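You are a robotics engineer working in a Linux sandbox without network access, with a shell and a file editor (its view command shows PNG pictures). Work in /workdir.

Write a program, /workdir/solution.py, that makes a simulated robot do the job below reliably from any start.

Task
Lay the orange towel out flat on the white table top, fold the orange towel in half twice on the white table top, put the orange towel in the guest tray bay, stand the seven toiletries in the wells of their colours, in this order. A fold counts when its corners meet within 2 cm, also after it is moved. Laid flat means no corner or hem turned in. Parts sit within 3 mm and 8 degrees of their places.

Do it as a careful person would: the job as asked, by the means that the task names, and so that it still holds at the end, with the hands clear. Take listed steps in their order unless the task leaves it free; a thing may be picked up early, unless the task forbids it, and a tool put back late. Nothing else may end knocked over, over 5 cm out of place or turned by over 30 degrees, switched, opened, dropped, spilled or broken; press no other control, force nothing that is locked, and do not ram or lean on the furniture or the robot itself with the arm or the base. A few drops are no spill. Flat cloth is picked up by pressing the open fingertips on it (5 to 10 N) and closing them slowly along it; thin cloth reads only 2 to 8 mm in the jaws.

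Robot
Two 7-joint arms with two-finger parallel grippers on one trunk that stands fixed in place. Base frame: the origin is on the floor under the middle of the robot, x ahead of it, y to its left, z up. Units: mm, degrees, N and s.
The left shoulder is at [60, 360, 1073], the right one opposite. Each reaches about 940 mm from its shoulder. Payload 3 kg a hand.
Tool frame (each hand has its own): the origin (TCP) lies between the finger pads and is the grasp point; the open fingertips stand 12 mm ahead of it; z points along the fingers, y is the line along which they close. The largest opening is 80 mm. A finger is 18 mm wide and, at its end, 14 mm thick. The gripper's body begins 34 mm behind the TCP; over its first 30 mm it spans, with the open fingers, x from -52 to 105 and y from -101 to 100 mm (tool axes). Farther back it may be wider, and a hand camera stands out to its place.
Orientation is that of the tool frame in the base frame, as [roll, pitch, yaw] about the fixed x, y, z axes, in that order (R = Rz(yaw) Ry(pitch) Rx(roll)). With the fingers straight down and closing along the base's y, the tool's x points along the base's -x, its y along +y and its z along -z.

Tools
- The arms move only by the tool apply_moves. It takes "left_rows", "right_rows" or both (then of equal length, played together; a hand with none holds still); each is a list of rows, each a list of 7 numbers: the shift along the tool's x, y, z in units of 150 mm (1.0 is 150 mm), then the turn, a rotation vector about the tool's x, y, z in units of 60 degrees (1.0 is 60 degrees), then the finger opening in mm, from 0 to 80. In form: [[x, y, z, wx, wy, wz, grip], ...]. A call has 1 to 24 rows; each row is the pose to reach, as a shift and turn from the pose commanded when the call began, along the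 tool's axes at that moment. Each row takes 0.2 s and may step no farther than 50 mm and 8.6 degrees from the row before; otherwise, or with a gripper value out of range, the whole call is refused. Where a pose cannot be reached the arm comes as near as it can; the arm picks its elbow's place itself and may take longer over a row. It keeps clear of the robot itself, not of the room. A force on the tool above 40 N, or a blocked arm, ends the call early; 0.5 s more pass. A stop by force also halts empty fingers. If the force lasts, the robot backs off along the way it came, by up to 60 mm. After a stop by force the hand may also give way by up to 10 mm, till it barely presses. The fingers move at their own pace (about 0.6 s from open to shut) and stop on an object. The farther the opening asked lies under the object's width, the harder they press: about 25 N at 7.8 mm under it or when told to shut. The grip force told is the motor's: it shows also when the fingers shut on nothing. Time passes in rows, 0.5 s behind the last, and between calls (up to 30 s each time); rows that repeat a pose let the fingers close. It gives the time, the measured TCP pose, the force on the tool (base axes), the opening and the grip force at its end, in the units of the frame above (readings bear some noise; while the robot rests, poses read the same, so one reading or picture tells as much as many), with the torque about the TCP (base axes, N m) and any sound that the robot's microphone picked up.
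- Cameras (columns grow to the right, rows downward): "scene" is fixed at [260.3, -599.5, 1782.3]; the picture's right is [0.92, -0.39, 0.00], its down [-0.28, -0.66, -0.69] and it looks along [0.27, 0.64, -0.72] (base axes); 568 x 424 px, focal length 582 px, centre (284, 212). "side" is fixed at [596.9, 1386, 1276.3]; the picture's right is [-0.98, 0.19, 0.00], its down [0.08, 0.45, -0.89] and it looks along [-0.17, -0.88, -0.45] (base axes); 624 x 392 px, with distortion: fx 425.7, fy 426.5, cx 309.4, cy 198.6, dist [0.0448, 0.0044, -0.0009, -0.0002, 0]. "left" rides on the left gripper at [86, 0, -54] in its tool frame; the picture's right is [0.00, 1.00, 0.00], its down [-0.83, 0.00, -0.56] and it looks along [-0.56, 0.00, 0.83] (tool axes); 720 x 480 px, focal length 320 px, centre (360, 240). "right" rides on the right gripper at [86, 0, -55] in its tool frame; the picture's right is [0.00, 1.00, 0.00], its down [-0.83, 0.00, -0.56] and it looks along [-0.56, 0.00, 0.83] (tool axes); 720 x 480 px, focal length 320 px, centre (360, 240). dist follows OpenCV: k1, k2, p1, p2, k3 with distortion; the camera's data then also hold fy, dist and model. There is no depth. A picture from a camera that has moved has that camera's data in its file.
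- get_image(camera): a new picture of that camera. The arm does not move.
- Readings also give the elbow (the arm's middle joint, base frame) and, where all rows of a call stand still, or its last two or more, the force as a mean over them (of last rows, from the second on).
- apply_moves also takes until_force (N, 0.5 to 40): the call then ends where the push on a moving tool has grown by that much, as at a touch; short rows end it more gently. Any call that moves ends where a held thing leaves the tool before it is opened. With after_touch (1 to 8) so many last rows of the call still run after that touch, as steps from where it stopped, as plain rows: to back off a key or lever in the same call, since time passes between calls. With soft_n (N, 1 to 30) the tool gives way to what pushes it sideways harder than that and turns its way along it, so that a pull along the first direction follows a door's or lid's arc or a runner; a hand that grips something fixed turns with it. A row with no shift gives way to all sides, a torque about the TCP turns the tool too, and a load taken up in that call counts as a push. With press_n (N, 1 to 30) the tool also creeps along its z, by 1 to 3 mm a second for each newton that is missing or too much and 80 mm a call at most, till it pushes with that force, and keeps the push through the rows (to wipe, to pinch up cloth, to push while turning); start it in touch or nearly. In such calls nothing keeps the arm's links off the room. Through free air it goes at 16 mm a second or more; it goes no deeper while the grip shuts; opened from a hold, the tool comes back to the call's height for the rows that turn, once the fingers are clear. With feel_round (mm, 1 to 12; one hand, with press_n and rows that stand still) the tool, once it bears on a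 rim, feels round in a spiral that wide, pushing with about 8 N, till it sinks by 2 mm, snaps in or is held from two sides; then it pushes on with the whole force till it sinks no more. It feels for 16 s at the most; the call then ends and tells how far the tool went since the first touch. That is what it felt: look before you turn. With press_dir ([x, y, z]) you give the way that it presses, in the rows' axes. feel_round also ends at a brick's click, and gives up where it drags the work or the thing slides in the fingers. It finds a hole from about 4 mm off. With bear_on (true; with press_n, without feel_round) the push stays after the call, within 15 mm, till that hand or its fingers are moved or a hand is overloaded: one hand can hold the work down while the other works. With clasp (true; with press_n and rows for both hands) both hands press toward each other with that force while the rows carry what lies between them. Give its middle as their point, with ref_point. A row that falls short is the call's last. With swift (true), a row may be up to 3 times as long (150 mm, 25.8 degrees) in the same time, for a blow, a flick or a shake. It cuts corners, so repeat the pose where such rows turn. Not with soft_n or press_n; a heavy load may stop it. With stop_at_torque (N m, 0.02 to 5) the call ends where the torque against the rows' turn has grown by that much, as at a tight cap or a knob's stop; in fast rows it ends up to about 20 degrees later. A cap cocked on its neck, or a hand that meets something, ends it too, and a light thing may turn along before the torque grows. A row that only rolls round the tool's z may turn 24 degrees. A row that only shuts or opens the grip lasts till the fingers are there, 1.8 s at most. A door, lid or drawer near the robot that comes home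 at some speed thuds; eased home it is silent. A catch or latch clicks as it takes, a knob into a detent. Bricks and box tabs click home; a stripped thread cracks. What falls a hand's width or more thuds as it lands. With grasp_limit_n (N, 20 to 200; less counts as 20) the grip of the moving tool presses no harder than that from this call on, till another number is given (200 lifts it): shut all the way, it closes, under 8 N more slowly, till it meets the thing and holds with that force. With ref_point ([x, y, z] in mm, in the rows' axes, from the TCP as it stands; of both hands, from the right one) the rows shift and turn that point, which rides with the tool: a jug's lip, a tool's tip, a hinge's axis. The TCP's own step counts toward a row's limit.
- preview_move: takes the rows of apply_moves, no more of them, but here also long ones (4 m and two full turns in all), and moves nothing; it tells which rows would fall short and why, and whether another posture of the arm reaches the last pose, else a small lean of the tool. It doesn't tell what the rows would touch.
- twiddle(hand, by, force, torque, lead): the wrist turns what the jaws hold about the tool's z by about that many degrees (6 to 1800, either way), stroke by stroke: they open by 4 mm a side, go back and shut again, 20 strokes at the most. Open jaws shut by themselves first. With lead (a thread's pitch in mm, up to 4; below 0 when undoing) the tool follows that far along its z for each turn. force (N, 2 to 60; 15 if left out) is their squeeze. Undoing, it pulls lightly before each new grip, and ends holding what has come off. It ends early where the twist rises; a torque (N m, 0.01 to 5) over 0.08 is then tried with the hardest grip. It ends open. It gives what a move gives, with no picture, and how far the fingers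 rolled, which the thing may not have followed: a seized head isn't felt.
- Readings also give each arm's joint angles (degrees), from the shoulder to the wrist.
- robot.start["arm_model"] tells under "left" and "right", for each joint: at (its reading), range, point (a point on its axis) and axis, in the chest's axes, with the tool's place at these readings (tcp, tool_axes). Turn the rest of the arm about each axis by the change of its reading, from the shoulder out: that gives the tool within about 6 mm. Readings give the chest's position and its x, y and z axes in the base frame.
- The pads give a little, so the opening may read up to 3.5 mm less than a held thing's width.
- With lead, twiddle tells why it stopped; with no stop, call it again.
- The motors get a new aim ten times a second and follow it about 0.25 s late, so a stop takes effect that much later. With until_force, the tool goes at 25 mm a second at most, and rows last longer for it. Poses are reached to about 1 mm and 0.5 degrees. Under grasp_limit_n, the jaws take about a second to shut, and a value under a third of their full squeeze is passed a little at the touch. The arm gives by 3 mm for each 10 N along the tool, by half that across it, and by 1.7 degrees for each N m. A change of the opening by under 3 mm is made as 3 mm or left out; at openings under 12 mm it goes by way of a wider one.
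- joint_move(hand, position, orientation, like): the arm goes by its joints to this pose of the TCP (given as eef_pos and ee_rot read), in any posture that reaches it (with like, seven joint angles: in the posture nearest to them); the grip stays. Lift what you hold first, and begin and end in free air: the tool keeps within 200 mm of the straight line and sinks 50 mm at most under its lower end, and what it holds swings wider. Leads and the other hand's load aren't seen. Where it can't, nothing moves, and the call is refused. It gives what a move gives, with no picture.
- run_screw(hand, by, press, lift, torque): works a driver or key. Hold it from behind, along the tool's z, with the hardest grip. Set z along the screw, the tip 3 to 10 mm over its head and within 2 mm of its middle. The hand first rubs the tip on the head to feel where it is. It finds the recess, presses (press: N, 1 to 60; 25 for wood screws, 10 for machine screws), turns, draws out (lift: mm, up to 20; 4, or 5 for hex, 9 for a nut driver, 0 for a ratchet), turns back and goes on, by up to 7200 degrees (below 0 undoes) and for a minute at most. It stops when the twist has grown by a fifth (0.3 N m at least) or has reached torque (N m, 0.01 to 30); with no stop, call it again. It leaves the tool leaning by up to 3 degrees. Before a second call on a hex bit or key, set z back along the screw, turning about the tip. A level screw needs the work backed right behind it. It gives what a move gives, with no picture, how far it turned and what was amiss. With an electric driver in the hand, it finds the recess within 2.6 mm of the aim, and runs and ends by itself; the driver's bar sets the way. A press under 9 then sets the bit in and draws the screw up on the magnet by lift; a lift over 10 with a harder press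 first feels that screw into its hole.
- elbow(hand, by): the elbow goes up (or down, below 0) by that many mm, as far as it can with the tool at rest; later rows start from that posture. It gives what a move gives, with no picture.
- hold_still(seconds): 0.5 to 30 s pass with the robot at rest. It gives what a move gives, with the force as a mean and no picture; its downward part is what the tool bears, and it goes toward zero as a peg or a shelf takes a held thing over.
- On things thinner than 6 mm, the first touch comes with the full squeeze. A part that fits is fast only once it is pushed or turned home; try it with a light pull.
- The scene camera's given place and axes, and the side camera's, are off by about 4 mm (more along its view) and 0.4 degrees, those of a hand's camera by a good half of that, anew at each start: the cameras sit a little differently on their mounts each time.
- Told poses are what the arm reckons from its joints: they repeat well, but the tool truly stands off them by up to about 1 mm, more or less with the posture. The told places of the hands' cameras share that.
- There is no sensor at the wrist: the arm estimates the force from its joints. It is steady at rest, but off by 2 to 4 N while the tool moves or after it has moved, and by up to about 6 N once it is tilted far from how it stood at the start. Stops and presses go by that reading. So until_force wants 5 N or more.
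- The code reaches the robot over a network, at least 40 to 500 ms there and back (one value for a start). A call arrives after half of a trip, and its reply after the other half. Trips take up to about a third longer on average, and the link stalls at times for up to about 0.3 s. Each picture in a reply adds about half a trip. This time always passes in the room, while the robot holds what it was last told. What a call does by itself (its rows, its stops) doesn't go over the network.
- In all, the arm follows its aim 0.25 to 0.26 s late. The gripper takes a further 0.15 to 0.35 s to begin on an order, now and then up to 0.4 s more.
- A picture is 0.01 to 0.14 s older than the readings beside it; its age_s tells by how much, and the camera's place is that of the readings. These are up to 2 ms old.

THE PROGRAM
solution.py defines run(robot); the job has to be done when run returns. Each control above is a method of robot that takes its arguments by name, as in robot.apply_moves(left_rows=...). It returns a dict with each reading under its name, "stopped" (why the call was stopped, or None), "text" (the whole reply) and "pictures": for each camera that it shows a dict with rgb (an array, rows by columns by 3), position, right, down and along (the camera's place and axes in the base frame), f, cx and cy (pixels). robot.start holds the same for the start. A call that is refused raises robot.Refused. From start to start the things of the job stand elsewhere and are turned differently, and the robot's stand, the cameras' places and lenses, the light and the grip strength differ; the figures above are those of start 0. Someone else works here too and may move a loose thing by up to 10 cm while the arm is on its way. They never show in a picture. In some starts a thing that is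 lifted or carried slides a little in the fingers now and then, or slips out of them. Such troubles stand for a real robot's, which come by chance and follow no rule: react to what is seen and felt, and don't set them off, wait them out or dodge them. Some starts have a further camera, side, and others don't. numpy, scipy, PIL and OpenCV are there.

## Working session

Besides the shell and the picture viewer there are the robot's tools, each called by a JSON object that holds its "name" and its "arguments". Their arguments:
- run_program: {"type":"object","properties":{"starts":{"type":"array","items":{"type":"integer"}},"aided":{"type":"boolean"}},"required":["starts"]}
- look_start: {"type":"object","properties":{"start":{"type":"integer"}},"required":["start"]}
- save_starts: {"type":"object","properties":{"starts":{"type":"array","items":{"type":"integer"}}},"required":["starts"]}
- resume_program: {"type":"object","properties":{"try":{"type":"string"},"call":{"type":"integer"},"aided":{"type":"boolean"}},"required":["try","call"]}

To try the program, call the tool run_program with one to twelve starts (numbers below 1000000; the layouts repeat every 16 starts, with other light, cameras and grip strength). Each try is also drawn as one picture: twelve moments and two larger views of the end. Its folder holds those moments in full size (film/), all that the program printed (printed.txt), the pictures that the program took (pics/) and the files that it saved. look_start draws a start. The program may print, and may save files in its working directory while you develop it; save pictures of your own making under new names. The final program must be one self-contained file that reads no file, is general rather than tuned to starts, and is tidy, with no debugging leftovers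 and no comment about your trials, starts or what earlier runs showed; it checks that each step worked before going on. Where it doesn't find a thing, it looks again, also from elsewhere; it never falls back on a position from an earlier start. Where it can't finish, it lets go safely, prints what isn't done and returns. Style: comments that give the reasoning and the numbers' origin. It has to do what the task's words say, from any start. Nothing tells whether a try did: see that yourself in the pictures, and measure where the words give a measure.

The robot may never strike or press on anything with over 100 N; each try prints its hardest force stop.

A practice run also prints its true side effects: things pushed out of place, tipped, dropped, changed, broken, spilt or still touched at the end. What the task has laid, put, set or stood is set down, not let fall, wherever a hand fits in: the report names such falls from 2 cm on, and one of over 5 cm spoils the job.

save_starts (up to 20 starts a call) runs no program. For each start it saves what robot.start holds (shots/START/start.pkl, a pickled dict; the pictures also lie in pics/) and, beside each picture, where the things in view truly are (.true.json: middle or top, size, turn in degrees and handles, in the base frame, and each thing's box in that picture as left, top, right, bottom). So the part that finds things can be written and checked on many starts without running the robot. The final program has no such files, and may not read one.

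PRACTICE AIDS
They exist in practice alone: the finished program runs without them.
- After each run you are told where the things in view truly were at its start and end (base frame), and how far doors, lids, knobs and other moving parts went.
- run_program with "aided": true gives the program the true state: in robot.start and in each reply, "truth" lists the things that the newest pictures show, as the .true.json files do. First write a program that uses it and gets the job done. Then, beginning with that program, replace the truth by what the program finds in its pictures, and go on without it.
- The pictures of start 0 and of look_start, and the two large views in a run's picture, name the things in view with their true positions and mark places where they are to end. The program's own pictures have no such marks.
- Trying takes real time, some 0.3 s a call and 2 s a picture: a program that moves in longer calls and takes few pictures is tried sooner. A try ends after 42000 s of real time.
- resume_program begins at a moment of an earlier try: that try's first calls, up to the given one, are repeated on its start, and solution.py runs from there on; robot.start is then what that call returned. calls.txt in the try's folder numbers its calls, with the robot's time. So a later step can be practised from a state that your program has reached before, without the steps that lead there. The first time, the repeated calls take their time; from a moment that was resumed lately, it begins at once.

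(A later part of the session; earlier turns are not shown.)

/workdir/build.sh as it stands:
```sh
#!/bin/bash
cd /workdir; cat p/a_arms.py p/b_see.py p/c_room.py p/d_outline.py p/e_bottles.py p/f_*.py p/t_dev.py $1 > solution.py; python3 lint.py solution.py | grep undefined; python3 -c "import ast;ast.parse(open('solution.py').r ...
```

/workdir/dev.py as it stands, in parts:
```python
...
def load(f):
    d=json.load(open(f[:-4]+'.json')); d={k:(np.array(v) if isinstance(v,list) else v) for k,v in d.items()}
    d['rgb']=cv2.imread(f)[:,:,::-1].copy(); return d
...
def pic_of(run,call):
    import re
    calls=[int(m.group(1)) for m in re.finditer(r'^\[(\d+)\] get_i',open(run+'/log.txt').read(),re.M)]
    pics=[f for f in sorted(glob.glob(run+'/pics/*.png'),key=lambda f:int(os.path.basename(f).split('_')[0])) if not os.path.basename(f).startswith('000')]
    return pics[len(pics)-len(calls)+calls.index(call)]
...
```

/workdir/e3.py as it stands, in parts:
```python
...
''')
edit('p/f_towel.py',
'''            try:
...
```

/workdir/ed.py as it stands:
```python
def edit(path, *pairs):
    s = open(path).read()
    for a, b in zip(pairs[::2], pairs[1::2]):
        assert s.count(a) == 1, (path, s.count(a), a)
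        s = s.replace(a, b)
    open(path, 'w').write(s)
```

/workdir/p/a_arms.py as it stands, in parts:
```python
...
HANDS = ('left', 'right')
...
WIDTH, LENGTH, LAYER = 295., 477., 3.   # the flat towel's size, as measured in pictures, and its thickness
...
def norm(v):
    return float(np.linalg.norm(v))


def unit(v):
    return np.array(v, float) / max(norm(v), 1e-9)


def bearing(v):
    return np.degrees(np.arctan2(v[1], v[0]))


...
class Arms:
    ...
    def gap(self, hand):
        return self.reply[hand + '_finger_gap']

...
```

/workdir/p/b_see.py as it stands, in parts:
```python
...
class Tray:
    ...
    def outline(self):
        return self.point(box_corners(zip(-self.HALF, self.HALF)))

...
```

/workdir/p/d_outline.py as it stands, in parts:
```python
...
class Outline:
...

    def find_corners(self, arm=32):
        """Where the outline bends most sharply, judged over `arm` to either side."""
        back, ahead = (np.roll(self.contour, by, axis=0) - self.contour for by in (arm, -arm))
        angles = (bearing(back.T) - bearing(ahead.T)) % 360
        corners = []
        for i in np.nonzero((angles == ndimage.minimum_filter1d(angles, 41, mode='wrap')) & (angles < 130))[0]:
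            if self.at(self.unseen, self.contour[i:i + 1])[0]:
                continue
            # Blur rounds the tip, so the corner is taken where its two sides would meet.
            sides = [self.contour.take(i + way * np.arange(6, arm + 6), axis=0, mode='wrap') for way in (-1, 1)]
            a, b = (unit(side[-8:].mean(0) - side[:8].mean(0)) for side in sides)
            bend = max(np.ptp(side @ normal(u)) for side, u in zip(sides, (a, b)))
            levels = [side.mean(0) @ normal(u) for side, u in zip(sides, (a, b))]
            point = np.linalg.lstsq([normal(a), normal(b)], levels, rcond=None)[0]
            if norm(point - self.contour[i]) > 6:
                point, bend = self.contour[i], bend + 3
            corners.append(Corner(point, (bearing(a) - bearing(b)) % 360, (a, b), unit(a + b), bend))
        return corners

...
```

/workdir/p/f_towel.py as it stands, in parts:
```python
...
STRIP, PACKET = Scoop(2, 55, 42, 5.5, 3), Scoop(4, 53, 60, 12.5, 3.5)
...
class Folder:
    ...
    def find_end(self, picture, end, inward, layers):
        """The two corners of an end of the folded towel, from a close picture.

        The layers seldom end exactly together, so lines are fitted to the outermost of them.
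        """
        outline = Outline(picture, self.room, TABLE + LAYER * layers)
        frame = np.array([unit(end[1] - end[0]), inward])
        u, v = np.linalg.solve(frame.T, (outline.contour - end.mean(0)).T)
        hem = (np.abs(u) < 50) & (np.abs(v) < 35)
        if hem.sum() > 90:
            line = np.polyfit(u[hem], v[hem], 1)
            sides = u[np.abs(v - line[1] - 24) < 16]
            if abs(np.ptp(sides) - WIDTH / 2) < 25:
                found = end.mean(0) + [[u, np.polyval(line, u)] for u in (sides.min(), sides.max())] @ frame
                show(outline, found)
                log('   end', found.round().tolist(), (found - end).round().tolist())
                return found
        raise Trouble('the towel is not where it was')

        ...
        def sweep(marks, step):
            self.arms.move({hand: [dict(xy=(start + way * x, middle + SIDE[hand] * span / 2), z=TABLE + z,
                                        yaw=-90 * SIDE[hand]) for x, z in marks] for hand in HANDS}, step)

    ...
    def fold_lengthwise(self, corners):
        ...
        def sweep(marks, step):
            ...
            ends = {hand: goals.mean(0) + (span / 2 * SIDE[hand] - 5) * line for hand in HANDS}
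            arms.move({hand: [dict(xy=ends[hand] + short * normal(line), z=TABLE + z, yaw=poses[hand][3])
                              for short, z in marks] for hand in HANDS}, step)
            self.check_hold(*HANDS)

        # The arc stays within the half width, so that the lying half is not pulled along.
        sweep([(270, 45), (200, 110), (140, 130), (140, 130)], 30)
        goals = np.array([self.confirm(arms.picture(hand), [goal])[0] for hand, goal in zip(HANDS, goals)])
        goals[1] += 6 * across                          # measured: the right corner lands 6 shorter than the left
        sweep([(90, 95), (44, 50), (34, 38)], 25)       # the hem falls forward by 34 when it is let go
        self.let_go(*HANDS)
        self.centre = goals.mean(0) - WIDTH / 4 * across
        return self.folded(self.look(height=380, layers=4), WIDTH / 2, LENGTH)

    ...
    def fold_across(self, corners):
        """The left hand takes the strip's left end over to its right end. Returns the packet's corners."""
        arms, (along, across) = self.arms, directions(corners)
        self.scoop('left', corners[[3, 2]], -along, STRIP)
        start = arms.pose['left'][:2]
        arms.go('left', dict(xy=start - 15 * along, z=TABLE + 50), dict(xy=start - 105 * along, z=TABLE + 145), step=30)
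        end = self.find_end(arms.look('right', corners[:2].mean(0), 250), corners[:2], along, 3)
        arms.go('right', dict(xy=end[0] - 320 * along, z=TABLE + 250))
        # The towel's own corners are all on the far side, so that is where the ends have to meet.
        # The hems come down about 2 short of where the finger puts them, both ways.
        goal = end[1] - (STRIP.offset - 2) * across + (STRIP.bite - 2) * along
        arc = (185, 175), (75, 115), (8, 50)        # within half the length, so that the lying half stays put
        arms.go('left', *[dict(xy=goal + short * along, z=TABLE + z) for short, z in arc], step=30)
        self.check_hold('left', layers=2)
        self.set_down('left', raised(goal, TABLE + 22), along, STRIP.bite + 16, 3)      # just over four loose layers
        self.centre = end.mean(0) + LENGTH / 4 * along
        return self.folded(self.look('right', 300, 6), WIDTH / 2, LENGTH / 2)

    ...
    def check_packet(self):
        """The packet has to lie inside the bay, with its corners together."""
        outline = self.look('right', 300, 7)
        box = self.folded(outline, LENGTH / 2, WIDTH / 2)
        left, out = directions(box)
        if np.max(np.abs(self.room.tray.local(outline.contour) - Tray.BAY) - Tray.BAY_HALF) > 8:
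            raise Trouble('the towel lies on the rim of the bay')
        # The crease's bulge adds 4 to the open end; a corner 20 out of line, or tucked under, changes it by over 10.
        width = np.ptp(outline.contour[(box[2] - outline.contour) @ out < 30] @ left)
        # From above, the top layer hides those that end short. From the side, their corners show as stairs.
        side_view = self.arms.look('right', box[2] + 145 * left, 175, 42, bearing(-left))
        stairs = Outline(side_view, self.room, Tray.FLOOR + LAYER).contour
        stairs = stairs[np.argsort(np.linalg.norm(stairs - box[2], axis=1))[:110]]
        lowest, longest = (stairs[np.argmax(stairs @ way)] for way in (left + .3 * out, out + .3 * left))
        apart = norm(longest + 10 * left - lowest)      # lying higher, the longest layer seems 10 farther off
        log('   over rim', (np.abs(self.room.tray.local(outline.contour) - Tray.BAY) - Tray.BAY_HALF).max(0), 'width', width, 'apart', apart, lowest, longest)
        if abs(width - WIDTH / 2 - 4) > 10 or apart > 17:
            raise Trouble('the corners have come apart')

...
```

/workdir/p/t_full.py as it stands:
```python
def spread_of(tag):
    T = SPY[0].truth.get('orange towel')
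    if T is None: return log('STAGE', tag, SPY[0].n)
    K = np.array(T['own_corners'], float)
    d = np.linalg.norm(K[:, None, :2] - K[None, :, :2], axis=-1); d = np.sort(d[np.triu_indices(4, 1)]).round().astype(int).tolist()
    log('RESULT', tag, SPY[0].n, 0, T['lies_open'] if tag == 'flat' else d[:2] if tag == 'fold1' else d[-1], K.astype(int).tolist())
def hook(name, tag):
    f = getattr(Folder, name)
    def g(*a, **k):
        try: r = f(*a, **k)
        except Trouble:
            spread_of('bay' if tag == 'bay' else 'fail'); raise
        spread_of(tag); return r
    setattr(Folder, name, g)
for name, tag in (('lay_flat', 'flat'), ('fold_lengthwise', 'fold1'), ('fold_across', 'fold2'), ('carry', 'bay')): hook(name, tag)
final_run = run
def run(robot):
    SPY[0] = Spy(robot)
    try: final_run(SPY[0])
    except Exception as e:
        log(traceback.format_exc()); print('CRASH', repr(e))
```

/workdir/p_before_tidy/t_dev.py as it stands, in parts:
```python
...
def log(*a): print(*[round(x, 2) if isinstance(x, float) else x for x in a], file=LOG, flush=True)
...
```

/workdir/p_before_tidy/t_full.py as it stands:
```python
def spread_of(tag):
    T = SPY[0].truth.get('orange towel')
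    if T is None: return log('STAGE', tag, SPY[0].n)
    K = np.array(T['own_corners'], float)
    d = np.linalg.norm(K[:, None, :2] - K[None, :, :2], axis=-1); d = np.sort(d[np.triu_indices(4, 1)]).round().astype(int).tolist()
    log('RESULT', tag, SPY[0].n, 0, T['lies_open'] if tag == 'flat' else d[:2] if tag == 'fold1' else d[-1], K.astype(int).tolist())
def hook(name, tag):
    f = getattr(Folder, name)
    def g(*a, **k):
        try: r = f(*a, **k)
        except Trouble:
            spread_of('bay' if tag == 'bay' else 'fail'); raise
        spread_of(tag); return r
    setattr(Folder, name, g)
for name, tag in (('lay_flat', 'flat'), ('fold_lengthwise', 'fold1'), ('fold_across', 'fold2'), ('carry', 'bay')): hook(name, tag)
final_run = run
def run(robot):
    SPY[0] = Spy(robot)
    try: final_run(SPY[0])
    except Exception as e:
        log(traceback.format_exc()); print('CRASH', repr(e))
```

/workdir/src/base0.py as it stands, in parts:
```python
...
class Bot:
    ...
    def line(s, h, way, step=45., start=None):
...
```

```bash
cd /workdir && python3 - <<'E'
from ed import edit
edit('p/f_towel.py',
'''        goals[1] += 6 * across                          # measured: the right corner lands 6 shorter than the left
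        sweep([(90, 95), (44, 50), (34, 38)], 25)       # the hem falls forward by 34 when it is let go
''',
'''        # Measured: the left corner falls forward by 34 when it is let go and the right one by 28, but one that is
        # held by its very edge, so that it reads under 3.7, by up to 15 less. Carrying will draw them back by 2.
        goals += np.outer(np.array([0, 5]) + [14 * max(3.7 - arms.gap(hand), 0) for hand in HANDS], across)
        sweep([(90, 95), (42, 50), (32, 38)], 25)
''',
'''        The layers seldom end exactly together, so lines are fitted to the outermost of them.
''',
'''        The layers seldom end exactly together, so a line is fitted to the outermost of them. On the side with
        the towel's own corners, an upper one may stick out; the bottom layer's hem shows just behind it.
''',
'''            sides = u[np.abs(v - line[1] - 24) < 16]
            if abs(np.ptp(sides) - WIDTH / 2) < 25:
                found = end.mean(0) + [[u, np.polyval(line, u)] for u in (sides.min(), sides.max())] @ frame
''',
'''            flanks = u[np.abs(v - line[1] - 42) < 20]
            if abs(np.ptp(flanks) - WIDTH / 2) < 25:
                sides = flanks.min(), np.percentile(flanks[flanks > flanks.max() - 20], 20)
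                found = end.mean(0) + [[u, np.polyval(line, u)] for u in sides] @ frame
''',
'''        # From above, the top layer hides those that end short. From the side, their corners show as stairs.
        side_view''','''        # Corners that have come apart leave a notch in the outline, as far from the box's corner as they are apart.
        notches = [norm(notch - box[2]) for notch in outline.contour[outline.angles(5) > 212]]
        # From above, the top layer may hide those that end short. From the side, their corners show as stairs.
        side_view''',
''''apart', apart, lowest, longest)
        if abs(width - WIDTH / 2 - 4) > 10 or apart > 17:''',
''''apart', apart, 'notch', max([0] + [n for n in notches if n < 45]))
        if abs(width - WIDTH / 2 - 4) > 10 or apart > 17 or any(17 < notch < 45 for notch in notches):''',
'''        # Corners that have come apart leave a notch in the outline, as far from the box's corner as they are apart.
        notches = [norm(notch - box[2]) for notch in outline.contour[outline.angles(5) > 212]]
''','''        # Corners that have come apart leave a notch in the outline, as far from the box's corner as they are apart.
        angles = outline.angles(5)
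        notches = outline.contour[(angles > 212) & (angles == ndimage.maximum_filter1d(angles, 9, mode='wrap'))]
        notches = np.linalg.norm(notches - box[2], axis=1)
''',
"any(17 < notch < 45 for notch in notches):", "np.any((notches > 17) & (notches < 45)):")
edit('p/d_outline.py',
'''    def find_corners(self, arm=32):
        """Where the outline bends most sharply, judged over `arm` to either side."""
        back, ahead = (np.roll(self.contour, by, axis=0) - self.contour for by in (arm, -arm))
        angles = (bearing(back.T) - bearing(ahead.T)) % 360
        corners = []
''','''    def angles(self, arm):
        """The inner angle at each point of the contour, judged over `arm` to either side."""
        back, ahead = (np.roll(self.contour, by, axis=0) - self.contour for by in (arm, -arm))
        return (bearing(back.T) - bearing(ahead.T)) % 360

    def find_corners(self, arm=32):
        """Where the outline bends most sharply."""
        angles, corners = self.angles(arm), []
''')
E
cat > ref2.py <<'E'
import sys,re,glob,json,types,numpy as np
from dev import load,pic_of
src=''.join(open(f'p/{n}.py').read() for n in ('a_arms','b_see','c_room','d_outline','e_bottles','f_towel'))
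G={'log':lambda*a:0,'show':lambda*a:0}; exec(src,G); unit=G['unit']; R=[]
for d in sorted(sum((glob.glob(f'runs/{r}_start*') for r in sys.argv[1:]),[])):
  txt=open(d+'/log.txt').read()
  for m in re.finditer(r'^RESULT flat \d+ .*? (\[\[.*?\]\])\n.*?^RESULT fold1 \d+ 0 .*? (\[\[.*?\]\])\n(.*?)^RESULT (fold2|fail) \d+ 0 .*? (\[\[.*?\]\])(.*?)^RESULT',txt,re.M|re.S):
    F=np.array(json.loads(m[1]),float); i=np.argsort(F[:,1]); r=sorted(i[:2],key=lambda j:-F[j,0]); l=sorted(i[2:],key=lambda j:-F[j,0]); L=[r[0],r[1],l[1],l[0]]
    A=np.array(json.loads(m[2]),float)[L]; B=np.array(json.loads(m[5]),float)[L]
    E=re.findall(r'^\[(\d+)\] get_i[^\n]*\n(?:     [^\n]*\n)*   outline[^\n]*\n   end (\[\[.*?\]\]) (\[\[.*?\]\])',m[3]+m[6],re.M)
    if len(E)<3: continue
    row=[]
    for k,(n,f,df) in enumerate(E[:3]):
        old=np.array(json.loads(f)); end=old-np.array(json.loads(df)); along=unit((A[3]-A[0])[:2]); inward=-along if k==0 else along
        c=end.mean(0); me=types.SimpleNamespace(room=types.SimpleNamespace(near=c[0]-100,far=c[0]+150,right=c[1]-300,left=c[1]+300))
        new=G['Folder'].find_end(me,G['Picture'](load(pic_of(d,int(n)))),end,inward,5 if k==2 else 3); t=(A[3],A[0],B[0])[k][0]
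        row+=[old[1,0]-t,new[1,0]-t]
    R.append(row)
R=np.array(R); np.set_printoptions(precision=1,suppress=True)
print(len(R),R.mean(0),R.std(0),R.min(0),R.max(0),sep='\n'); print('R-L old',np.sort(R[:,2]-R[:,0]).round(),'new',np.sort(R[:,3]-R[:,1]).round(),sep='\n')
E
python3 ref2.py 078 083
```

```text
28
[ 5.   1.6  2.2 -1.   6.4  4.8]
[4.1 2.7 2.7 2.9 6.8 6.1]
[-4.  -4.3 -3.  -8.3 -5.  -8.2]
[11.   5.8 11.   5.4 22.  21.2]
R-L old
[-12. -10. -10. -10.  -9.  -8.  -8.  -7.  -6.  -5.  -4.  -4.  -4.  -3.
  -3.  -3.  -3.  -2.  -1.   0.   1.   1.   2.   4.   5.   6.   6.  10.]
new
[-9. -8. -7. -7. -6. -6. -6. -6. -5. -5. -4. -4. -4. -4. -3. -3. -3. -2.
 -0.  0.  0.  1.  1.  2.  3.  3.  4.  8.]
```

```bash
cd /workdir && python3 - <<'E'
from ed import edit
edit('p/f_towel.py','''        # The hems come down about 2 short of where the finger puts them, both ways.
        goal = end[1] - (STRIP.offset - 2) * across + (STRIP.bite - 2) * along''','''        # The hems come down 2 to 3 short of where the finger puts them, both ways.
        goal = end[1] - (STRIP.offset - 3) * across + (STRIP.bite - 2) * along''')
E
./build.sh p/t_full.py; grep -n "def check_packet" -A24 p/f_towel.py
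```

```text
506:    def check_packet(self):
507-        """The packet has to lie inside the bay, with its corners together."""
508-        outline = self.look('right', 300, 7)
509-        box = self.folded(outline, LENGTH / 2, WIDTH / 2)
510-        left, out = directions(box)
511-        if np.max(np.abs(self.room.tray.local(outline.contour) - Tray.BAY) - Tray.BAY_HALF) > 8:
512-            raise Trouble('the towel lies on the rim of the bay')
513-        # The crease's bulge adds 4 to the open end; a corner 20 out of line, or tucked under, changes it by over 10.
514-        width = np.ptp(outline.contour[(box[2] - outline.contour) @ out < 30] @ left)
515-        # Corners that have come apart leave a notch in the outline, as far from the box's corner as they are apart.
516-        angles = outline.angles(5)
517-        notches = outline.contour[(angles > 212) & (angles == ndimage.maximum_filter1d(angles, 9, mode='wrap'))]
518-        notches = np.linalg.norm(notches - box[2], axis=1)
519-        # From above, the top layer may hide those that end short. From the side, their corners show as stairs.
520-        side_view = self.arms.look('right', box[2] + 145 * left, 175, 42, bearing(-left))
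521-        stairs = Outline(side_view, self.room, Tray.FLOOR + LAYER).contour
522-        stairs = stairs[np.argsort(np.linalg.norm(stairs - box[2], axis=1))[:110]]
523-        lowest, longest = (stairs[np.argmax(stairs @ way)] for way in (left + .3 * out, out + .3 * left))
524-        apart = norm(longest + 10 * left - lowest)      # lying higher, the longest layer seems 10 farther off
525-        log('   over rim', (np.abs(self.room.tray.local(outline.contour) - Tray.BAY) - Tray.BAY_HALF).max(0), 'width', width, 'apart', apart, 'notch', max([0] + [n for n in notches if n < 45]))
526-        if abs(width - WIDTH / 2 - 4) > 10 or apart > 17 or np.any((notches > 17) & (notches < 45)):
527-            raise Trouble('the corners have come apart')
528-
529-    def run(self):
530-        """A fold can't be mended, so after any mishap the towel is laid out anew."""
```

{"name": "run_program", "arguments": {"starts": [160,162,163,167,168,169,170,171,172,173,174,175], "aided": true}}

```text
start 160: the program ran to its end; ended at 2771 s after 1021 calls; force stops 2, the hardest at 40 N; side effects: none; picture: runs/084_start160/film.png
truly, at the start (base frame, mm): orange towel middle [484.0, 465.0, 763.0], its own corners [[431.0, 429.0, 743.0], [515.0, 356.0, 743.0], [553.0, 605.0, 744.0], [407.0, 439.0, 764.0]], 25% lying open; white table top top [565.0, 340.0, 740.0], turned -90.0 degrees; guest tray bay top [440.0, 82.0, 746.0], turned -90.0 degrees; green shampoo miniature middle [745.0, 290.0, 782.0], turned -40.0 degrees; yellow conditioner miniature middle [667.0, 104.0, 782.0], turned -113.0 degrees; blue shower gel miniature middle [776.0, 357.0, 777.0], turned -121.0 degrees; pink body lotion miniature middle [739.0, -56.0, 777.0], turned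 66.0 degrees; purple bath foam miniature middle [757.0, 182.0, 785.0], turned 69.0 degrees; white hand wash miniature middle [750.0, 7.0, 779.0], turned 64.0 degrees; red face cream pot middle [652.0, -20.0, 765.0], turned -83.0 degrees; bamboo guest tray middle [440.0, 50.0, 753.0], turned -90.0 degrees
truly, at the end (base frame, mm): orange towel middle [465.0, 329.0, 752.0], its own corners [[524.0, 208.0, 755.0], [516.0, 213.0, 764.0], [537.0, 215.0, 743.0], [539.0, 215.0, 754.0]], 27% lying open; white table top top [565.0, 340.0, 740.0], turned -90.0 degrees; guest tray bay top [455.0, 73.0, 746.0], turned -92.0 degrees; green shampoo miniature middle [585.0, -81.0, 788.0], turned -1.0 degrees; yellow conditioner miniature middle [540.0, -80.0, 788.0], turned -113.0 degrees; blue shower gel miniature middle [495.0, -78.0, 783.0], turned -161.0 degrees; pink body lotion miniature middle [451.0, -76.0, 783.0], turned -14.0 degrees; purple bath foam miniature middle [405.0, -75.0, 790.0], turned 19.0 degrees; white hand wash miniature middle [361.0, -74.0, 785.0], turned 24.0 degrees; red face cream pot middle [315.0, -72.0, 771.0], turned -83.0 degrees
Starting the towel over, since the corners have come apart.
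Starting the towel over, since the corners have come apart.
Starting the towel over, since the arm was stopped: stopped in row 1 (left hand): the force on the tool passed its limit at 40 N (the readings are from after the stop); the commanded pose is now the measured one.
Starting the towel over, since the corners have come apart.
Starting the towel over, since the arm fell short of its aim.
Not done: the towel is not lying folded in the bay.

start 162: the program ran to its end; ended at 1103 s after 428 calls; force stops 0; side effects: none; picture: runs/084_start162/film.png
truly, at the start (base frame, mm): orange towel middle [484.0, 142.0, 763.0], its own corners [[437.0, 98.0, 743.0], [525.0, 34.0, 745.0], [534.0, 290.0, 744.0], [413.0, 103.0, 769.0]], 25% lying open; white table top top [565.0, 40.0, 740.0], turned -90.0 degrees; guest tray bay top [440.0, -218.0, 746.0], turned -90.0 degrees; green shampoo miniature middle [712.0, 6.0, 782.0], turned -133.0 degrees; yellow conditioner miniature middle [801.0, -186.0, 782.0], turned 49.0 degrees; blue shower gel miniature middle [690.0, -220.0, 777.0], turned 156.0 degrees; pink body lotion miniature middle [605.0, -490.0, 777.0], turned 99.0 degrees; purple bath foam miniature middle [830.0, -397.0, 785.0], turned -3.0 degrees; white hand wash miniature middle [547.0, -37.0, 779.0], turned -98.0 degrees; red face cream pot middle [719.0, -88.0, 765.0], turned -110.0 degrees; bamboo guest tray middle [440.0, -250.0, 753.0], turned -90.0 degrees; hand towel middle [832.0, -6.0, 965.0], its own corners [[837.0, -146.0, 828.0], [844.0, 135.0, 835.0], [824.0, 127.0, 853.0], [824.0, -144.0, 859.0]], 8% lying open
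truly, at the end (base frame, mm): orange towel middle [445.0, -217.0, 762.0], its own corners [[556.0, -148.0, 755.0], [555.0, -140.0, 749.0], [555.0, -139.0, 769.0], [553.0, -136.0, 759.0]], 25% lying open; white table top top [565.0, 40.0, 740.0], turned -90.0 degrees; guest tray bay top [440.0, -218.0, 746.0], turned -90.0 degrees; green shampoo miniature middle [575.0, -367.0, 788.0], turned -133.0 degrees; yellow conditioner miniature middle [530.0, -368.0, 788.0], turned -1.0 degrees; blue shower gel miniature middle [485.0, -368.0, 783.0], turned -164.0 degrees; pink body lotion miniature middle [441.0, -368.0, 783.0], turned 99.0 degrees; purple bath foam miniature middle [394.0, -368.0, 790.0], turned 48.0 degrees; white hand wash miniature middle [350.0, -368.0, 785.0], turned -78.0 degrees; red face cream pot middle [305.0, -368.0, 771.0], turned 130.0 degrees; folded pyjama top middle [487.0, 793.0, 771.0], turned -89.0 degrees; folded pyjama top middle [490.0, 798.0, 750.0], turned -91.0 degrees
Starting the towel over, since the corners have come apart.

start 163: the program ran to its end; ended at 977 s after 380 calls; force stops 0; side effects: none; picture: runs/084_start163/film.png
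truly, at the start (base frame, mm): orange towel middle [516.0, 137.0, 760.0], its own corners [[472.0, 92.0, 743.0], [566.0, 33.0, 743.0], [570.0, 287.0, 744.0], [370.0, 145.0, 743.0]], 28% lying open; white table top top [665.0, -60.0, 740.0], turned -90.0 degrees; guest tray bay top [540.0, -318.0, 746.0], turned -90.0 degrees; green shampoo miniature middle [726.0, -159.0, 782.0], turned -86.0 degrees; yellow conditioner miniature middle [851.0, -420.0, 782.0], turned 165.0 degrees; blue shower gel miniature middle [803.0, -509.0, 777.0], turned 176.0 degrees; pink body lotion miniature middle [779.0, -267.0, 777.0], turned 24.0 degrees; purple bath foam miniature middle [597.0, -134.0, 785.0], turned -25.0 degrees; white hand wash miniature middle [806.0, 4.0, 779.0], turned 126.0 degrees; red face cream pot middle [760.0, -108.0, 765.0], turned -13.0 degrees; bamboo guest tray middle [540.0, -350.0, 753.0], turned -90.0 degrees; hand towel middle [932.0, -106.0, 965.0], its own corners [[937.0, -246.0, 828.0], [944.0, 34.0, 835.0], [924.0, 26.0, 853.0], [924.0, -244.0, 859.0]], 8% lying open
truly, at the end (base frame, mm): orange towel middle [543.0, -310.0, 760.0], its own corners [[660.0, -248.0, 756.0], [666.0, -244.0, 749.0], [657.0, -243.0, 771.0], [659.0, -244.0, 762.0]], 25% lying open; white table top top [665.0, -60.0, 740.0], turned -90.0 degrees; guest tray bay top [540.0, -318.0, 746.0], turned -90.0 degrees; green shampoo miniature middle [675.0, -469.0, 788.0], turned -127.0 degrees; yellow conditioner miniature middle [631.0, -467.0, 788.0], turned -155.0 degrees; blue shower gel miniature middle [585.0, -468.0, 783.0], turned 167.0 degrees; pink body lotion miniature middle [540.0, -467.0, 783.0], turned 31.0 degrees; purple bath foam miniature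 middle [495.0, -469.0, 790.0], turned -66.0 degrees; white hand wash miniature middle [450.0, -468.0, 785.0], turned 66.0 degrees; red face cream pot middle [405.0, -467.0, 771.0], turned -19.0 degrees; folded pyjama top middle [587.0, 693.0, 771.0], turned -89.0 degrees; folded pyjama top middle [590.0, 697.0, 750.0], turned -91.0 degrees

start 167: the program ran to its end; ended at 530 s after 238 calls; force stops 0; side effects: none; picture: runs/084_start167/film.png
truly, at the start (base frame, mm): orange towel middle [614.0, 132.0, 762.0], its own corners [[567.0, 91.0, 743.0], [654.0, 28.0, 746.0], [674.0, 274.0, 744.0], [499.0, 113.0, 747.0]], 25% lying open; white table top top [665.0, 40.0, 740.0], turned -90.0 degrees; guest tray bay top [540.0, -218.0, 746.0], turned -90.0 degrees; green shampoo miniature middle [776.0, -479.0, 782.0], turned 21.0 degrees; yellow conditioner miniature middle [830.0, -80.0, 782.0], turned -157.0 degrees; blue shower gel miniature middle [708.0, -464.0, 777.0], turned -96.0 degrees; pink body lotion miniature middle [887.0, -231.0, 777.0], turned -93.0 degrees; purple bath foam miniature middle [627.0, -34.0, 785.0], turned -129.0 degrees; white hand wash miniature middle [833.0, -170.0, 779.0], turned 66.0 degrees; red face cream pot middle [844.0, -294.0, 765.0], turned 17.0 degrees; bamboo guest tray middle [540.0, -250.0, 753.0], turned -90.0 degrees; hand towel middle [932.0, -6.0, 965.0], its own corners [[937.0, -146.0, 828.0], [944.0, 134.0, 835.0], [924.0, 126.0, 853.0], [924.0, -144.0, 859.0]], 8% lying open
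truly, at the end (base frame, mm): orange towel middle [546.0, -213.0, 758.0], its own corners [[655.0, -133.0, 755.0], [653.0, -131.0, 749.0], [656.0, -137.0, 769.0], [657.0, -136.0, 762.0]], 26% lying open; white table top top [665.0, 40.0, 740.0], turned -90.0 degrees; guest tray bay top [540.0, -218.0, 746.0], turned -90.0 degrees; green shampoo miniature middle [675.0, -367.0, 788.0], turned 21.0 degrees; yellow conditioner miniature middle [630.0, -367.0, 788.0], turned 163.0 degrees; blue shower gel miniature middle [586.0, -368.0, 783.0], turned -76.0 degrees; pink body lotion miniature middle [540.0, -368.0, 783.0], turned -93.0 degrees; purple bath foam miniature middle [495.0, -367.0, 790.0], turned -169.0 degrees; white hand wash miniature middle [451.0, -367.0, 785.0], turned 76.0 degrees; red face cream pot middle [405.0, -368.0, 771.0], turned 57.0 degrees; folded pyjama top middle [587.0, 793.0, 771.0], turned -89.0 degrees; folded pyjama top middle [590.0, 797.0, 750.0], turned -91.0 degrees

start 168: the program ran to its end; ended at 529 s after 244 calls; force stops 0; side effects: none; picture: runs/084_start168/film.png
truly, at the start (base frame, mm): orange towel middle [489.0, 142.0, 761.0], its own corners [[402.0, 111.0, 743.0], [507.0, 34.0, 743.0], [617.0, 247.0, 743.0], [377.0, 255.0, 744.0]], 28% lying open; white table top top [615.0, -60.0, 740.0], turned -90.0 degrees; guest tray bay top [490.0, -318.0, 746.0], turned -90.0 degrees; green shampoo miniature middle [695.0, -290.0, 782.0], turned 138.0 degrees; yellow conditioner miniature middle [801.0, -334.0, 782.0], turned -166.0 degrees; blue shower gel miniature middle [737.0, -470.0, 777.0], turned 0.0 degrees; pink body lotion miniature middle [712.0, -64.0, 777.0], turned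 33.0 degrees; purple bath foam miniature middle [696.0, -402.0, 785.0], turned 43.0 degrees; white hand wash miniature middle [754.0, 17.0, 779.0], turned -45.0 degrees; red face cream pot middle [862.0, -495.0, 765.0], turned 133.0 degrees
truly, at the end (base frame, mm): orange towel middle [495.0, -318.0, 758.0], its own corners [[605.0, -245.0, 749.0], [612.0, -246.0, 754.0], [612.0, -250.0, 761.0], [609.0, -246.0, 772.0]], 25% lying open; white table top top [615.0, -60.0, 740.0], turned -90.0 degrees; guest tray bay top [490.0, -318.0, 746.0], turned -90.0 degrees; green shampoo miniature middle [625.0, -468.0, 788.0], turned 108.0 degrees; yellow conditioner miniature middle [579.0, -467.0, 788.0], turned 153.0 degrees; blue shower gel miniature middle [535.0, -468.0, 783.0], turned -80.0 degrees; pink body lotion miniature middle [491.0, -468.0, 783.0], turned 29.0 degrees; purple bath foam miniature middle [445.0, -468.0, 790.0], turned 84.0 degrees; white hand wash miniature middle [401.0, -468.0, 785.0], turned -6.0 degrees; red face cream pot middle [355.0, -468.0, 771.0], turned -136.0 degrees; folded pyjama top middle [537.0, 693.0, 771.0], turned -89.0 degrees; folded pyjama top middle [540.0, 698.0, 750.0], turned -91.0 degrees; bamboo guest tray middle [490.0, -350.0, 753.0], turned -90.0 degrees

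start 169: the program ran to its end; ended at 605 s after 267 calls; force stops 0; side effects: none; picture: runs/084_start169/film.png
truly, at the start (base frame, mm): orange towel middle [511.0, 182.0, 760.0], its own corners [[444.0, 150.0, 743.0], [528.0, 68.0, 743.0], [594.0, 318.0, 744.0], [397.0, 205.0, 769.0]], 28% lying open; white table top top [615.0, -10.0, 740.0], turned -90.0 degrees; guest tray bay top [490.0, -268.0, 746.0], turned -90.0 degrees; green shampoo miniature middle [718.0, -147.0, 782.0], turned 12.0 degrees; yellow conditioner miniature middle [623.0, -101.0, 782.0], turned 28.0 degrees; blue shower gel miniature middle [706.0, -87.0, 777.0], turned 73.0 degrees; pink body lotion miniature middle [783.0, -281.0, 777.0], turned -7.0 degrees; purple bath foam miniature middle [753.0, -488.0, 785.0], turned 145.0 degrees; white hand wash miniature middle [695.0, -252.0, 779.0], turned -70.0 degrees; red face cream pot middle [791.0, -223.0, 765.0], turned 129.0 degrees; bamboo guest tray middle [490.0, -300.0, 753.0], turned -90.0 degrees; hand towel middle [882.0, -56.0, 965.0], its own corners [[887.0, -196.0, 828.0], [894.0, 85.0, 835.0], [874.0, 77.0, 853.0], [874.0, -194.0, 859.0]], 8% lying open
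truly, at the end (base frame, mm): orange towel middle [490.0, -264.0, 760.0], its own corners [[605.0, -190.0, 753.0], [591.0, -185.0, 749.0], [602.0, -187.0, 770.0], [602.0, -184.0, 760.0]], 25% lying open; white table top top [615.0, -10.0, 740.0], turned -90.0 degrees; guest tray bay top [490.0, -268.0, 746.0], turned -90.0 degrees; green shampoo miniature middle [625.0, -417.0, 788.0], turned 42.0 degrees; yellow conditioner miniature middle [580.0, -417.0, 788.0], turned -62.0 degrees; blue shower gel miniature middle [535.0, -418.0, 783.0], turned 72.0 degrees; pink body lotion miniature middle [489.0, -418.0, 783.0], turned -87.0 degrees; purple bath foam miniature middle [445.0, -417.0, 790.0], turned -175.0 degrees; white hand wash miniature middle [400.0, -417.0, 785.0], turned -42.0 degrees; red face cream pot middle [355.0, -418.0, 771.0], turned -100.0 degrees; folded pyjama top middle [537.0, 743.0, 771.0], turned -89.0 degrees; folded pyjama top middle [540.0, 748.0, 750.0], turned -91.0 degrees

start 170: the program ran to its end; ended at 896 s after 375 calls; force stops 0; side effects: none; picture: runs/084_start170/film.png
truly, at the start (base frame, mm): orange towel middle [689.0, 71.0, 762.0], its own corners [[625.0, 48.0, 743.0], [682.0, -41.0, 744.0], [805.0, 195.0, 744.0], [581.0, 98.0, 763.0]], 27% lying open; white table top top [715.0, -60.0, 740.0], turned -90.0 degrees; guest tray bay top [590.0, -318.0, 746.0], turned -90.0 degrees; green shampoo miniature middle [793.0, -366.0, 782.0], turned -135.0 degrees; yellow conditioner miniature middle [883.0, -309.0, 782.0], turned 124.0 degrees; blue shower gel miniature middle [889.0, -125.0, 777.0], turned 74.0 degrees; pink body lotion miniature middle [838.0, -205.0, 777.0],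 turned -99.0 degrees; purple bath foam miniature middle [856.0, -439.0, 785.0], turned -33.0 degrees; white hand wash miniature middle [716.0, -174.0, 779.0], turned -153.0 degrees; red face cream pot middle [788.0, -57.0, 765.0], turned 176.0 degrees; bamboo guest tray middle [590.0, -350.0, 753.0], turned -90.0 degrees
truly, at the end (base frame, mm): orange towel middle [595.0, -311.0, 758.0], its own corners [[704.0, -238.0, 749.0], [708.0, -237.0, 755.0], [711.0, -237.0, 761.0], [705.0, -237.0, 771.0]], 25% lying open; white table top top [715.0, -60.0, 740.0], turned -90.0 degrees; guest tray bay top [590.0, -318.0, 746.0], turned -90.0 degrees; green shampoo miniature middle [726.0, -467.0, 788.0], turned -135.0 degrees; yellow conditioner miniature middle [681.0, -468.0, 788.0], turned 134.0 degrees; blue shower gel miniature middle [636.0, -468.0, 783.0], turned -16.0 degrees; pink body lotion miniature middle [591.0, -468.0, 783.0], turned -69.0 degrees; purple bath foam miniature middle [545.0, -468.0, 790.0], turned 16.0 degrees; white hand wash miniature middle [500.0, -468.0, 785.0], turned -153.0 degrees; red face cream pot middle [456.0, -468.0, 771.0], turned 176.0 degrees; folded pyjama top middle [637.0, 693.0, 771.0], turned -89.0 degrees; folded pyjama top middle [640.0, 698.0, 750.0], turned -91.0 degrees
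Starting the towel over, since the corners have come apart.

start 171: the program ran to its end; ended at 598 s after 270 calls; force stops 0; side effects: none; picture: runs/084_start171/film.png
truly, at the start (base frame, mm): orange towel middle [479.0, 156.0, 759.0], its own corners [[443.0, 102.0, 743.0], [538.0, 50.0, 747.0], [512.0, 309.0, 744.0], [312.0, 180.0, 744.0]], 33% lying open; white table top top [615.0, -60.0, 740.0], turned -90.0 degrees; guest tray bay top [490.0, -318.0, 746.0], turned -90.0 degrees; green shampoo miniature middle [599.0, -561.0, 782.0], turned 118.0 degrees; yellow conditioner miniature middle [744.0, -356.0, 782.0], turned 34.0 degrees; blue shower gel miniature middle [877.0, -425.0, 777.0], turned 70.0 degrees; pink body lotion miniature middle [846.0, -256.0, 777.0], turned -168.0 degrees; purple bath foam miniature middle [680.0, -150.0, 785.0], turned -50.0 degrees; white hand wash miniature middle [732.0, 16.0, 779.0], turned -22.0 degrees; red face cream pot middle [699.0, -80.0, 765.0], turned 75.0 degrees; bamboo guest tray middle [490.0, -350.0, 753.0], turned -90.0 degrees; hand towel middle [882.0, -106.0, 965.0], its own corners [[887.0, -246.0, 828.0], [894.0, 34.0, 835.0], [874.0, 26.0, 853.0], [874.0, -244.0, 859.0]], 8% lying open
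truly, at the end (base frame, mm): orange towel middle [495.0, -316.0, 758.0], its own corners [[607.0, -241.0, 749.0], [610.0, -240.0, 756.0], [613.0, -246.0, 761.0], [604.0, -243.0, 772.0]], 26% lying open; white table top top [615.0, -60.0, 740.0], turned -90.0 degrees; guest tray bay top [490.0, -318.0, 746.0], turned -90.0 degrees; green shampoo miniature middle [625.0, -468.0, 788.0], turned 108.0 degrees; yellow conditioner miniature middle [581.0, -467.0, 788.0], turned 34.0 degrees; blue shower gel miniature middle [534.0, -467.0, 783.0], turned 41.0 degrees; pink body lotion miniature middle [490.0, -468.0, 783.0], turned -147.0 degrees; purple bath foam miniature middle [445.0, -468.0, 790.0], turned -89.0 degrees; white hand wash miniature middle [400.0, -468.0, 785.0], turned -43.0 degrees; red face cream pot middle [355.0, -467.0, 771.0], turned 135.0 degrees; folded pyjama top middle [537.0, 693.0, 771.0], turned -89.0 degrees; folded pyjama top middle [540.0, 697.0, 750.0], turned -91.0 degrees; bamboo guest tray middle [490.0, -350.0, 753.0], turned -90.0 degrees

start 172: the program ran to its end; ended at 583 s after 246 calls; force stops 0; side effects: none; picture: runs/084_start172/film.png
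truly, at the start (base frame, mm): orange towel middle [539.0, 75.0, 762.0], its own corners [[493.0, 35.0, 743.0], [581.0, -29.0, 745.0], [590.0, 216.0, 744.0], [442.0, 21.0, 763.0]], 25% lying open; white table top top [665.0, -60.0, 740.0], turned -90.0 degrees; guest tray bay top [540.0, -318.0, 746.0], turned -90.0 degrees; green shampoo miniature middle [674.0, -573.0, 782.0], turned 14.0 degrees; yellow conditioner miniature middle [757.0, -154.0, 782.0], turned 55.0 degrees; blue shower gel miniature middle [686.0, -147.0, 777.0], turned -107.0 degrees; pink body lotion miniature middle [743.0, -497.0, 777.0], turned 142.0 degrees; purple bath foam miniature middle [905.0, -315.0, 785.0], turned 106.0 degrees; white hand wash miniature middle [944.0, -400.0, 779.0], turned -50.0 degrees; red face cream pot middle [791.0, -253.0, 765.0], turned -125.0 degrees; bamboo guest tray middle [540.0, -350.0, 753.0], turned -90.0 degrees; hand towel middle [932.0, -105.0, 965.0], its own corners [[937.0, -246.0, 828.0], [944.0, 35.0, 835.0], [924.0, 27.0, 853.0], [924.0, -244.0, 859.0]], 8% lying open
truly, at the end (base frame, mm): orange towel middle [542.0, -315.0, 758.0], its own corners [[659.0, -244.0, 754.0], [649.0, -240.0, 749.0], [657.0, -242.0, 769.0], [658.0, -240.0, 760.0]], 26% lying open; white table top top [665.0, -60.0, 740.0], turned -90.0 degrees; guest tray bay top [540.0, -318.0, 746.0], turned -90.0 degrees; green shampoo miniature middle [675.0, -467.0, 788.0], turned -17.0 degrees; yellow conditioner miniature middle [630.0, -467.0, 788.0], turned 55.0 degrees; blue shower gel miniature middle [585.0, -468.0, 783.0], turned -68.0 degrees; pink body lotion miniature middle [541.0, -467.0, 783.0], turned 142.0 degrees; purple bath foam miniature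 middle [495.0, -468.0, 790.0], turned 117.0 degrees; white hand wash miniature middle [450.0, -467.0, 785.0], turned 20.0 degrees; red face cream pot middle [404.0, -468.0, 771.0], turned -105.0 degrees; folded pyjama top middle [587.0, 693.0, 771.0], turned -89.0 degrees; folded pyjama top middle [590.0, 698.0, 750.0], turned -91.0 degrees

start 173: the program ran to its end; ended at 585 s after 259 calls; force stops 0; side effects: none; picture: runs/084_start173/film.png
truly, at the start (base frame, mm): orange towel middle [437.0, 68.0, 761.0], its own corners [[392.0, 23.0, 743.0], [488.0, -34.0, 743.0], [491.0, 212.0, 743.0], [302.0, 36.0, 743.0]], 26% lying open; white table top top [565.0, -60.0, 740.0], turned -90.0 degrees; guest tray bay top [440.0, -318.0, 746.0], turned -90.0 degrees; green shampoo miniature middle [531.0, -156.0, 782.0], turned -26.0 degrees; yellow conditioner miniature middle [736.0, -282.0, 782.0], turned 133.0 degrees; blue shower gel miniature middle [674.0, -188.0, 777.0], turned -104.0 degrees; pink body lotion miniature middle [644.0, -401.0, 777.0], turned -47.0 degrees; purple bath foam miniature middle [639.0, -243.0, 785.0], turned -13.0 degrees; white hand wash miniature middle [827.0, -464.0, 779.0], turned 36.0 degrees; red face cream pot middle [671.0, -117.0, 765.0], turned 155.0 degrees; bamboo guest tray middle [440.0, -350.0, 753.0], turned -90.0 degrees; hand towel middle [832.0, -106.0, 965.0], its own corners [[837.0, -246.0, 828.0], [844.0, 34.0, 835.0], [824.0, 26.0, 853.0], [824.0, -244.0, 859.0]], 8% lying open
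truly, at the end (base frame, mm): orange towel middle [442.0, -316.0, 759.0], its own corners [[563.0, -260.0, 749.0], [565.0, -261.0, 755.0], [566.0, -256.0, 761.0], [562.0, -250.0, 769.0]], 26% lying open; white table top top [565.0, -60.0, 740.0], turned -90.0 degrees; guest tray bay top [440.0, -318.0, 746.0], turned -90.0 degrees; green shampoo miniature middle [576.0, -469.0, 788.0], turned 14.0 degrees; yellow conditioner miniature middle [530.0, -467.0, 788.0], turned 133.0 degrees; blue shower gel miniature middle [485.0, -468.0, 783.0], turned -64.0 degrees; pink body lotion miniature middle [440.0, -467.0, 783.0], turned -47.0 degrees; purple bath foam miniature middle [394.0, -468.0, 790.0], turned 16.0 degrees; white hand wash miniature middle [350.0, -469.0, 785.0], turned 106.0 degrees; red face cream pot middle [305.0, -468.0, 771.0], turned -65.0 degrees; folded pyjama top middle [487.0, 693.0, 771.0], turned -89.0 degrees; folded pyjama top middle [490.0, 697.0, 750.0], turned -91.0 degrees; bamboo guest tray middle [440.0, -350.0, 753.0], turned -90.0 degrees

start 174: the program ran to its end; ended at 582 s after 265 calls; force stops 0; side effects: none; picture: runs/084_start174/film.png
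truly, at the start (base frame, mm): orange towel middle [461.0, 125.0, 762.0], its own corners [[398.0, 102.0, 743.0], [449.0, 6.0, 746.0], [574.0, 245.0, 744.0], [373.0, 146.0, 753.0]], 26% lying open; white table top top [565.0, -10.0, 740.0], turned -90.0 degrees; guest tray bay top [440.0, -268.0, 746.0], turned -90.0 degrees; green shampoo miniature middle [760.0, -65.0, 782.0], turned 88.0 degrees; yellow conditioner miniature middle [741.0, -126.0, 782.0], turned 91.0 degrees; blue shower gel miniature middle [643.0, -217.0, 777.0], turned 144.0 degrees; pink body lotion miniature middle [821.0, -288.0, 777.0], turned 35.0 degrees; purple bath foam miniature middle [754.0, -478.0, 785.0], turned 65.0 degrees; white hand wash miniature middle [697.0, -398.0, 779.0], turned -58.0 degrees; red face cream pot middle [679.0, -484.0, 765.0], turned 37.0 degrees; hand towel middle [832.0, -56.0, 965.0], its own corners [[837.0, -196.0, 828.0], [844.0, 85.0, 835.0], [824.0, 77.0, 853.0], [824.0, -194.0, 859.0]], 8% lying open
truly, at the end (base frame, mm): orange towel middle [441.0, -267.0, 759.0], its own corners [[557.0, -195.0, 755.0], [549.0, -189.0, 749.0], [553.0, -192.0, 768.0], [553.0, -191.0, 760.0]], 26% lying open; white table top top [565.0, -10.0, 740.0], turned -90.0 degrees; guest tray bay top [440.0, -268.0, 746.0], turned -90.0 degrees; green shampoo miniature middle [576.0, -417.0, 788.0], turned -133.0 degrees; yellow conditioner miniature middle [530.0, -417.0, 788.0], turned 101.0 degrees; blue shower gel miniature middle [486.0, -418.0, 783.0], turned 153.0 degrees; pink body lotion miniature middle [440.0, -417.0, 783.0], turned 15.0 degrees; purple bath foam miniature middle [396.0, -418.0, 790.0], turned -155.0 degrees; white hand wash miniature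 middle [351.0, -417.0, 785.0], turned -107.0 degrees; red face cream pot middle [306.0, -418.0, 771.0], turned 147.0 degrees; folded pyjama top middle [487.0, 743.0, 771.0], turned -89.0 degrees; folded pyjama top middle [490.0, 748.0, 750.0], turned -91.0 degrees

start 175: the program ran to its end; ended at 660 s after 279 calls; force stops 0; side effects: none; picture: runs/084_start175/film.png
truly, at the start (base frame, mm): orange towel middle [579.0, 184.0, 762.0], its own corners [[517.0, 164.0, 743.0], [573.0, 72.0, 743.0], [686.0, 301.0, 744.0], [466.0, 198.0, 757.0]], 27% lying open; white table top top [615.0, 90.0, 740.0], turned -90.0 degrees; guest tray bay top [490.0, -168.0, 746.0], turned -90.0 degrees; green shampoo miniature middle [721.0, 183.0, 782.0], turned -132.0 degrees; yellow conditioner miniature middle [785.0, -152.0, 782.0], turned -107.0 degrees; blue shower gel miniature middle [856.0, -142.0, 777.0], turned -179.0 degrees; pink body lotion miniature middle [711.0, -226.0, 777.0], turned 49.0 degrees; purple bath foam miniature middle [829.0, -368.0, 785.0], turned -43.0 degrees; white hand wash miniature middle [773.0, 50.0, 779.0], turned 143.0 degrees; red face cream pot middle [699.0, 54.0, 765.0], turned 82.0 degrees; bamboo guest tray middle [490.0, -200.0, 753.0], turned -90.0 degrees; hand towel middle [882.0, 44.0, 965.0], its own corners [[887.0, -96.0, 828.0], [894.0, 185.0, 835.0], [874.0, 177.0, 853.0], [874.0, -94.0, 859.0]], 8% lying open
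truly, at the end (base frame, mm): orange towel middle [493.0, -168.0, 761.0], its own corners [[601.0, -97.0, 749.0], [611.0, -100.0, 752.0], [607.0, -92.0, 760.0], [608.0, -94.0, 769.0]], 25% lying open; white table top top [615.0, 90.0, 740.0], turned -90.0 degrees; guest tray bay top [490.0, -168.0, 746.0], turned -90.0 degrees; green shampoo miniature middle [625.0, -318.0, 788.0], turned -3.0 degrees; yellow conditioner miniature middle [580.0, -317.0, 788.0], turned -106.0 degrees; blue shower gel miniature middle [535.0, -318.0, 783.0], turned -169.0 degrees; pink body lotion miniature middle [490.0, -317.0, 783.0], turned 49.0 degrees; purple bath foam miniature middle [445.0, -317.0, 790.0], turned -4.0 degrees; white hand wash miniature middle [401.0, -318.0, 785.0], turned 103.0 degrees; red face cream pot middle [355.0, -317.0, 771.0], turned 81.0 degrees; folded pyjama top middle [537.0, 843.0, 771.0], turned -89.0 degrees; folded pyjama top middle [540.0, 848.0, 750.0], turned -91.0 degrees
```

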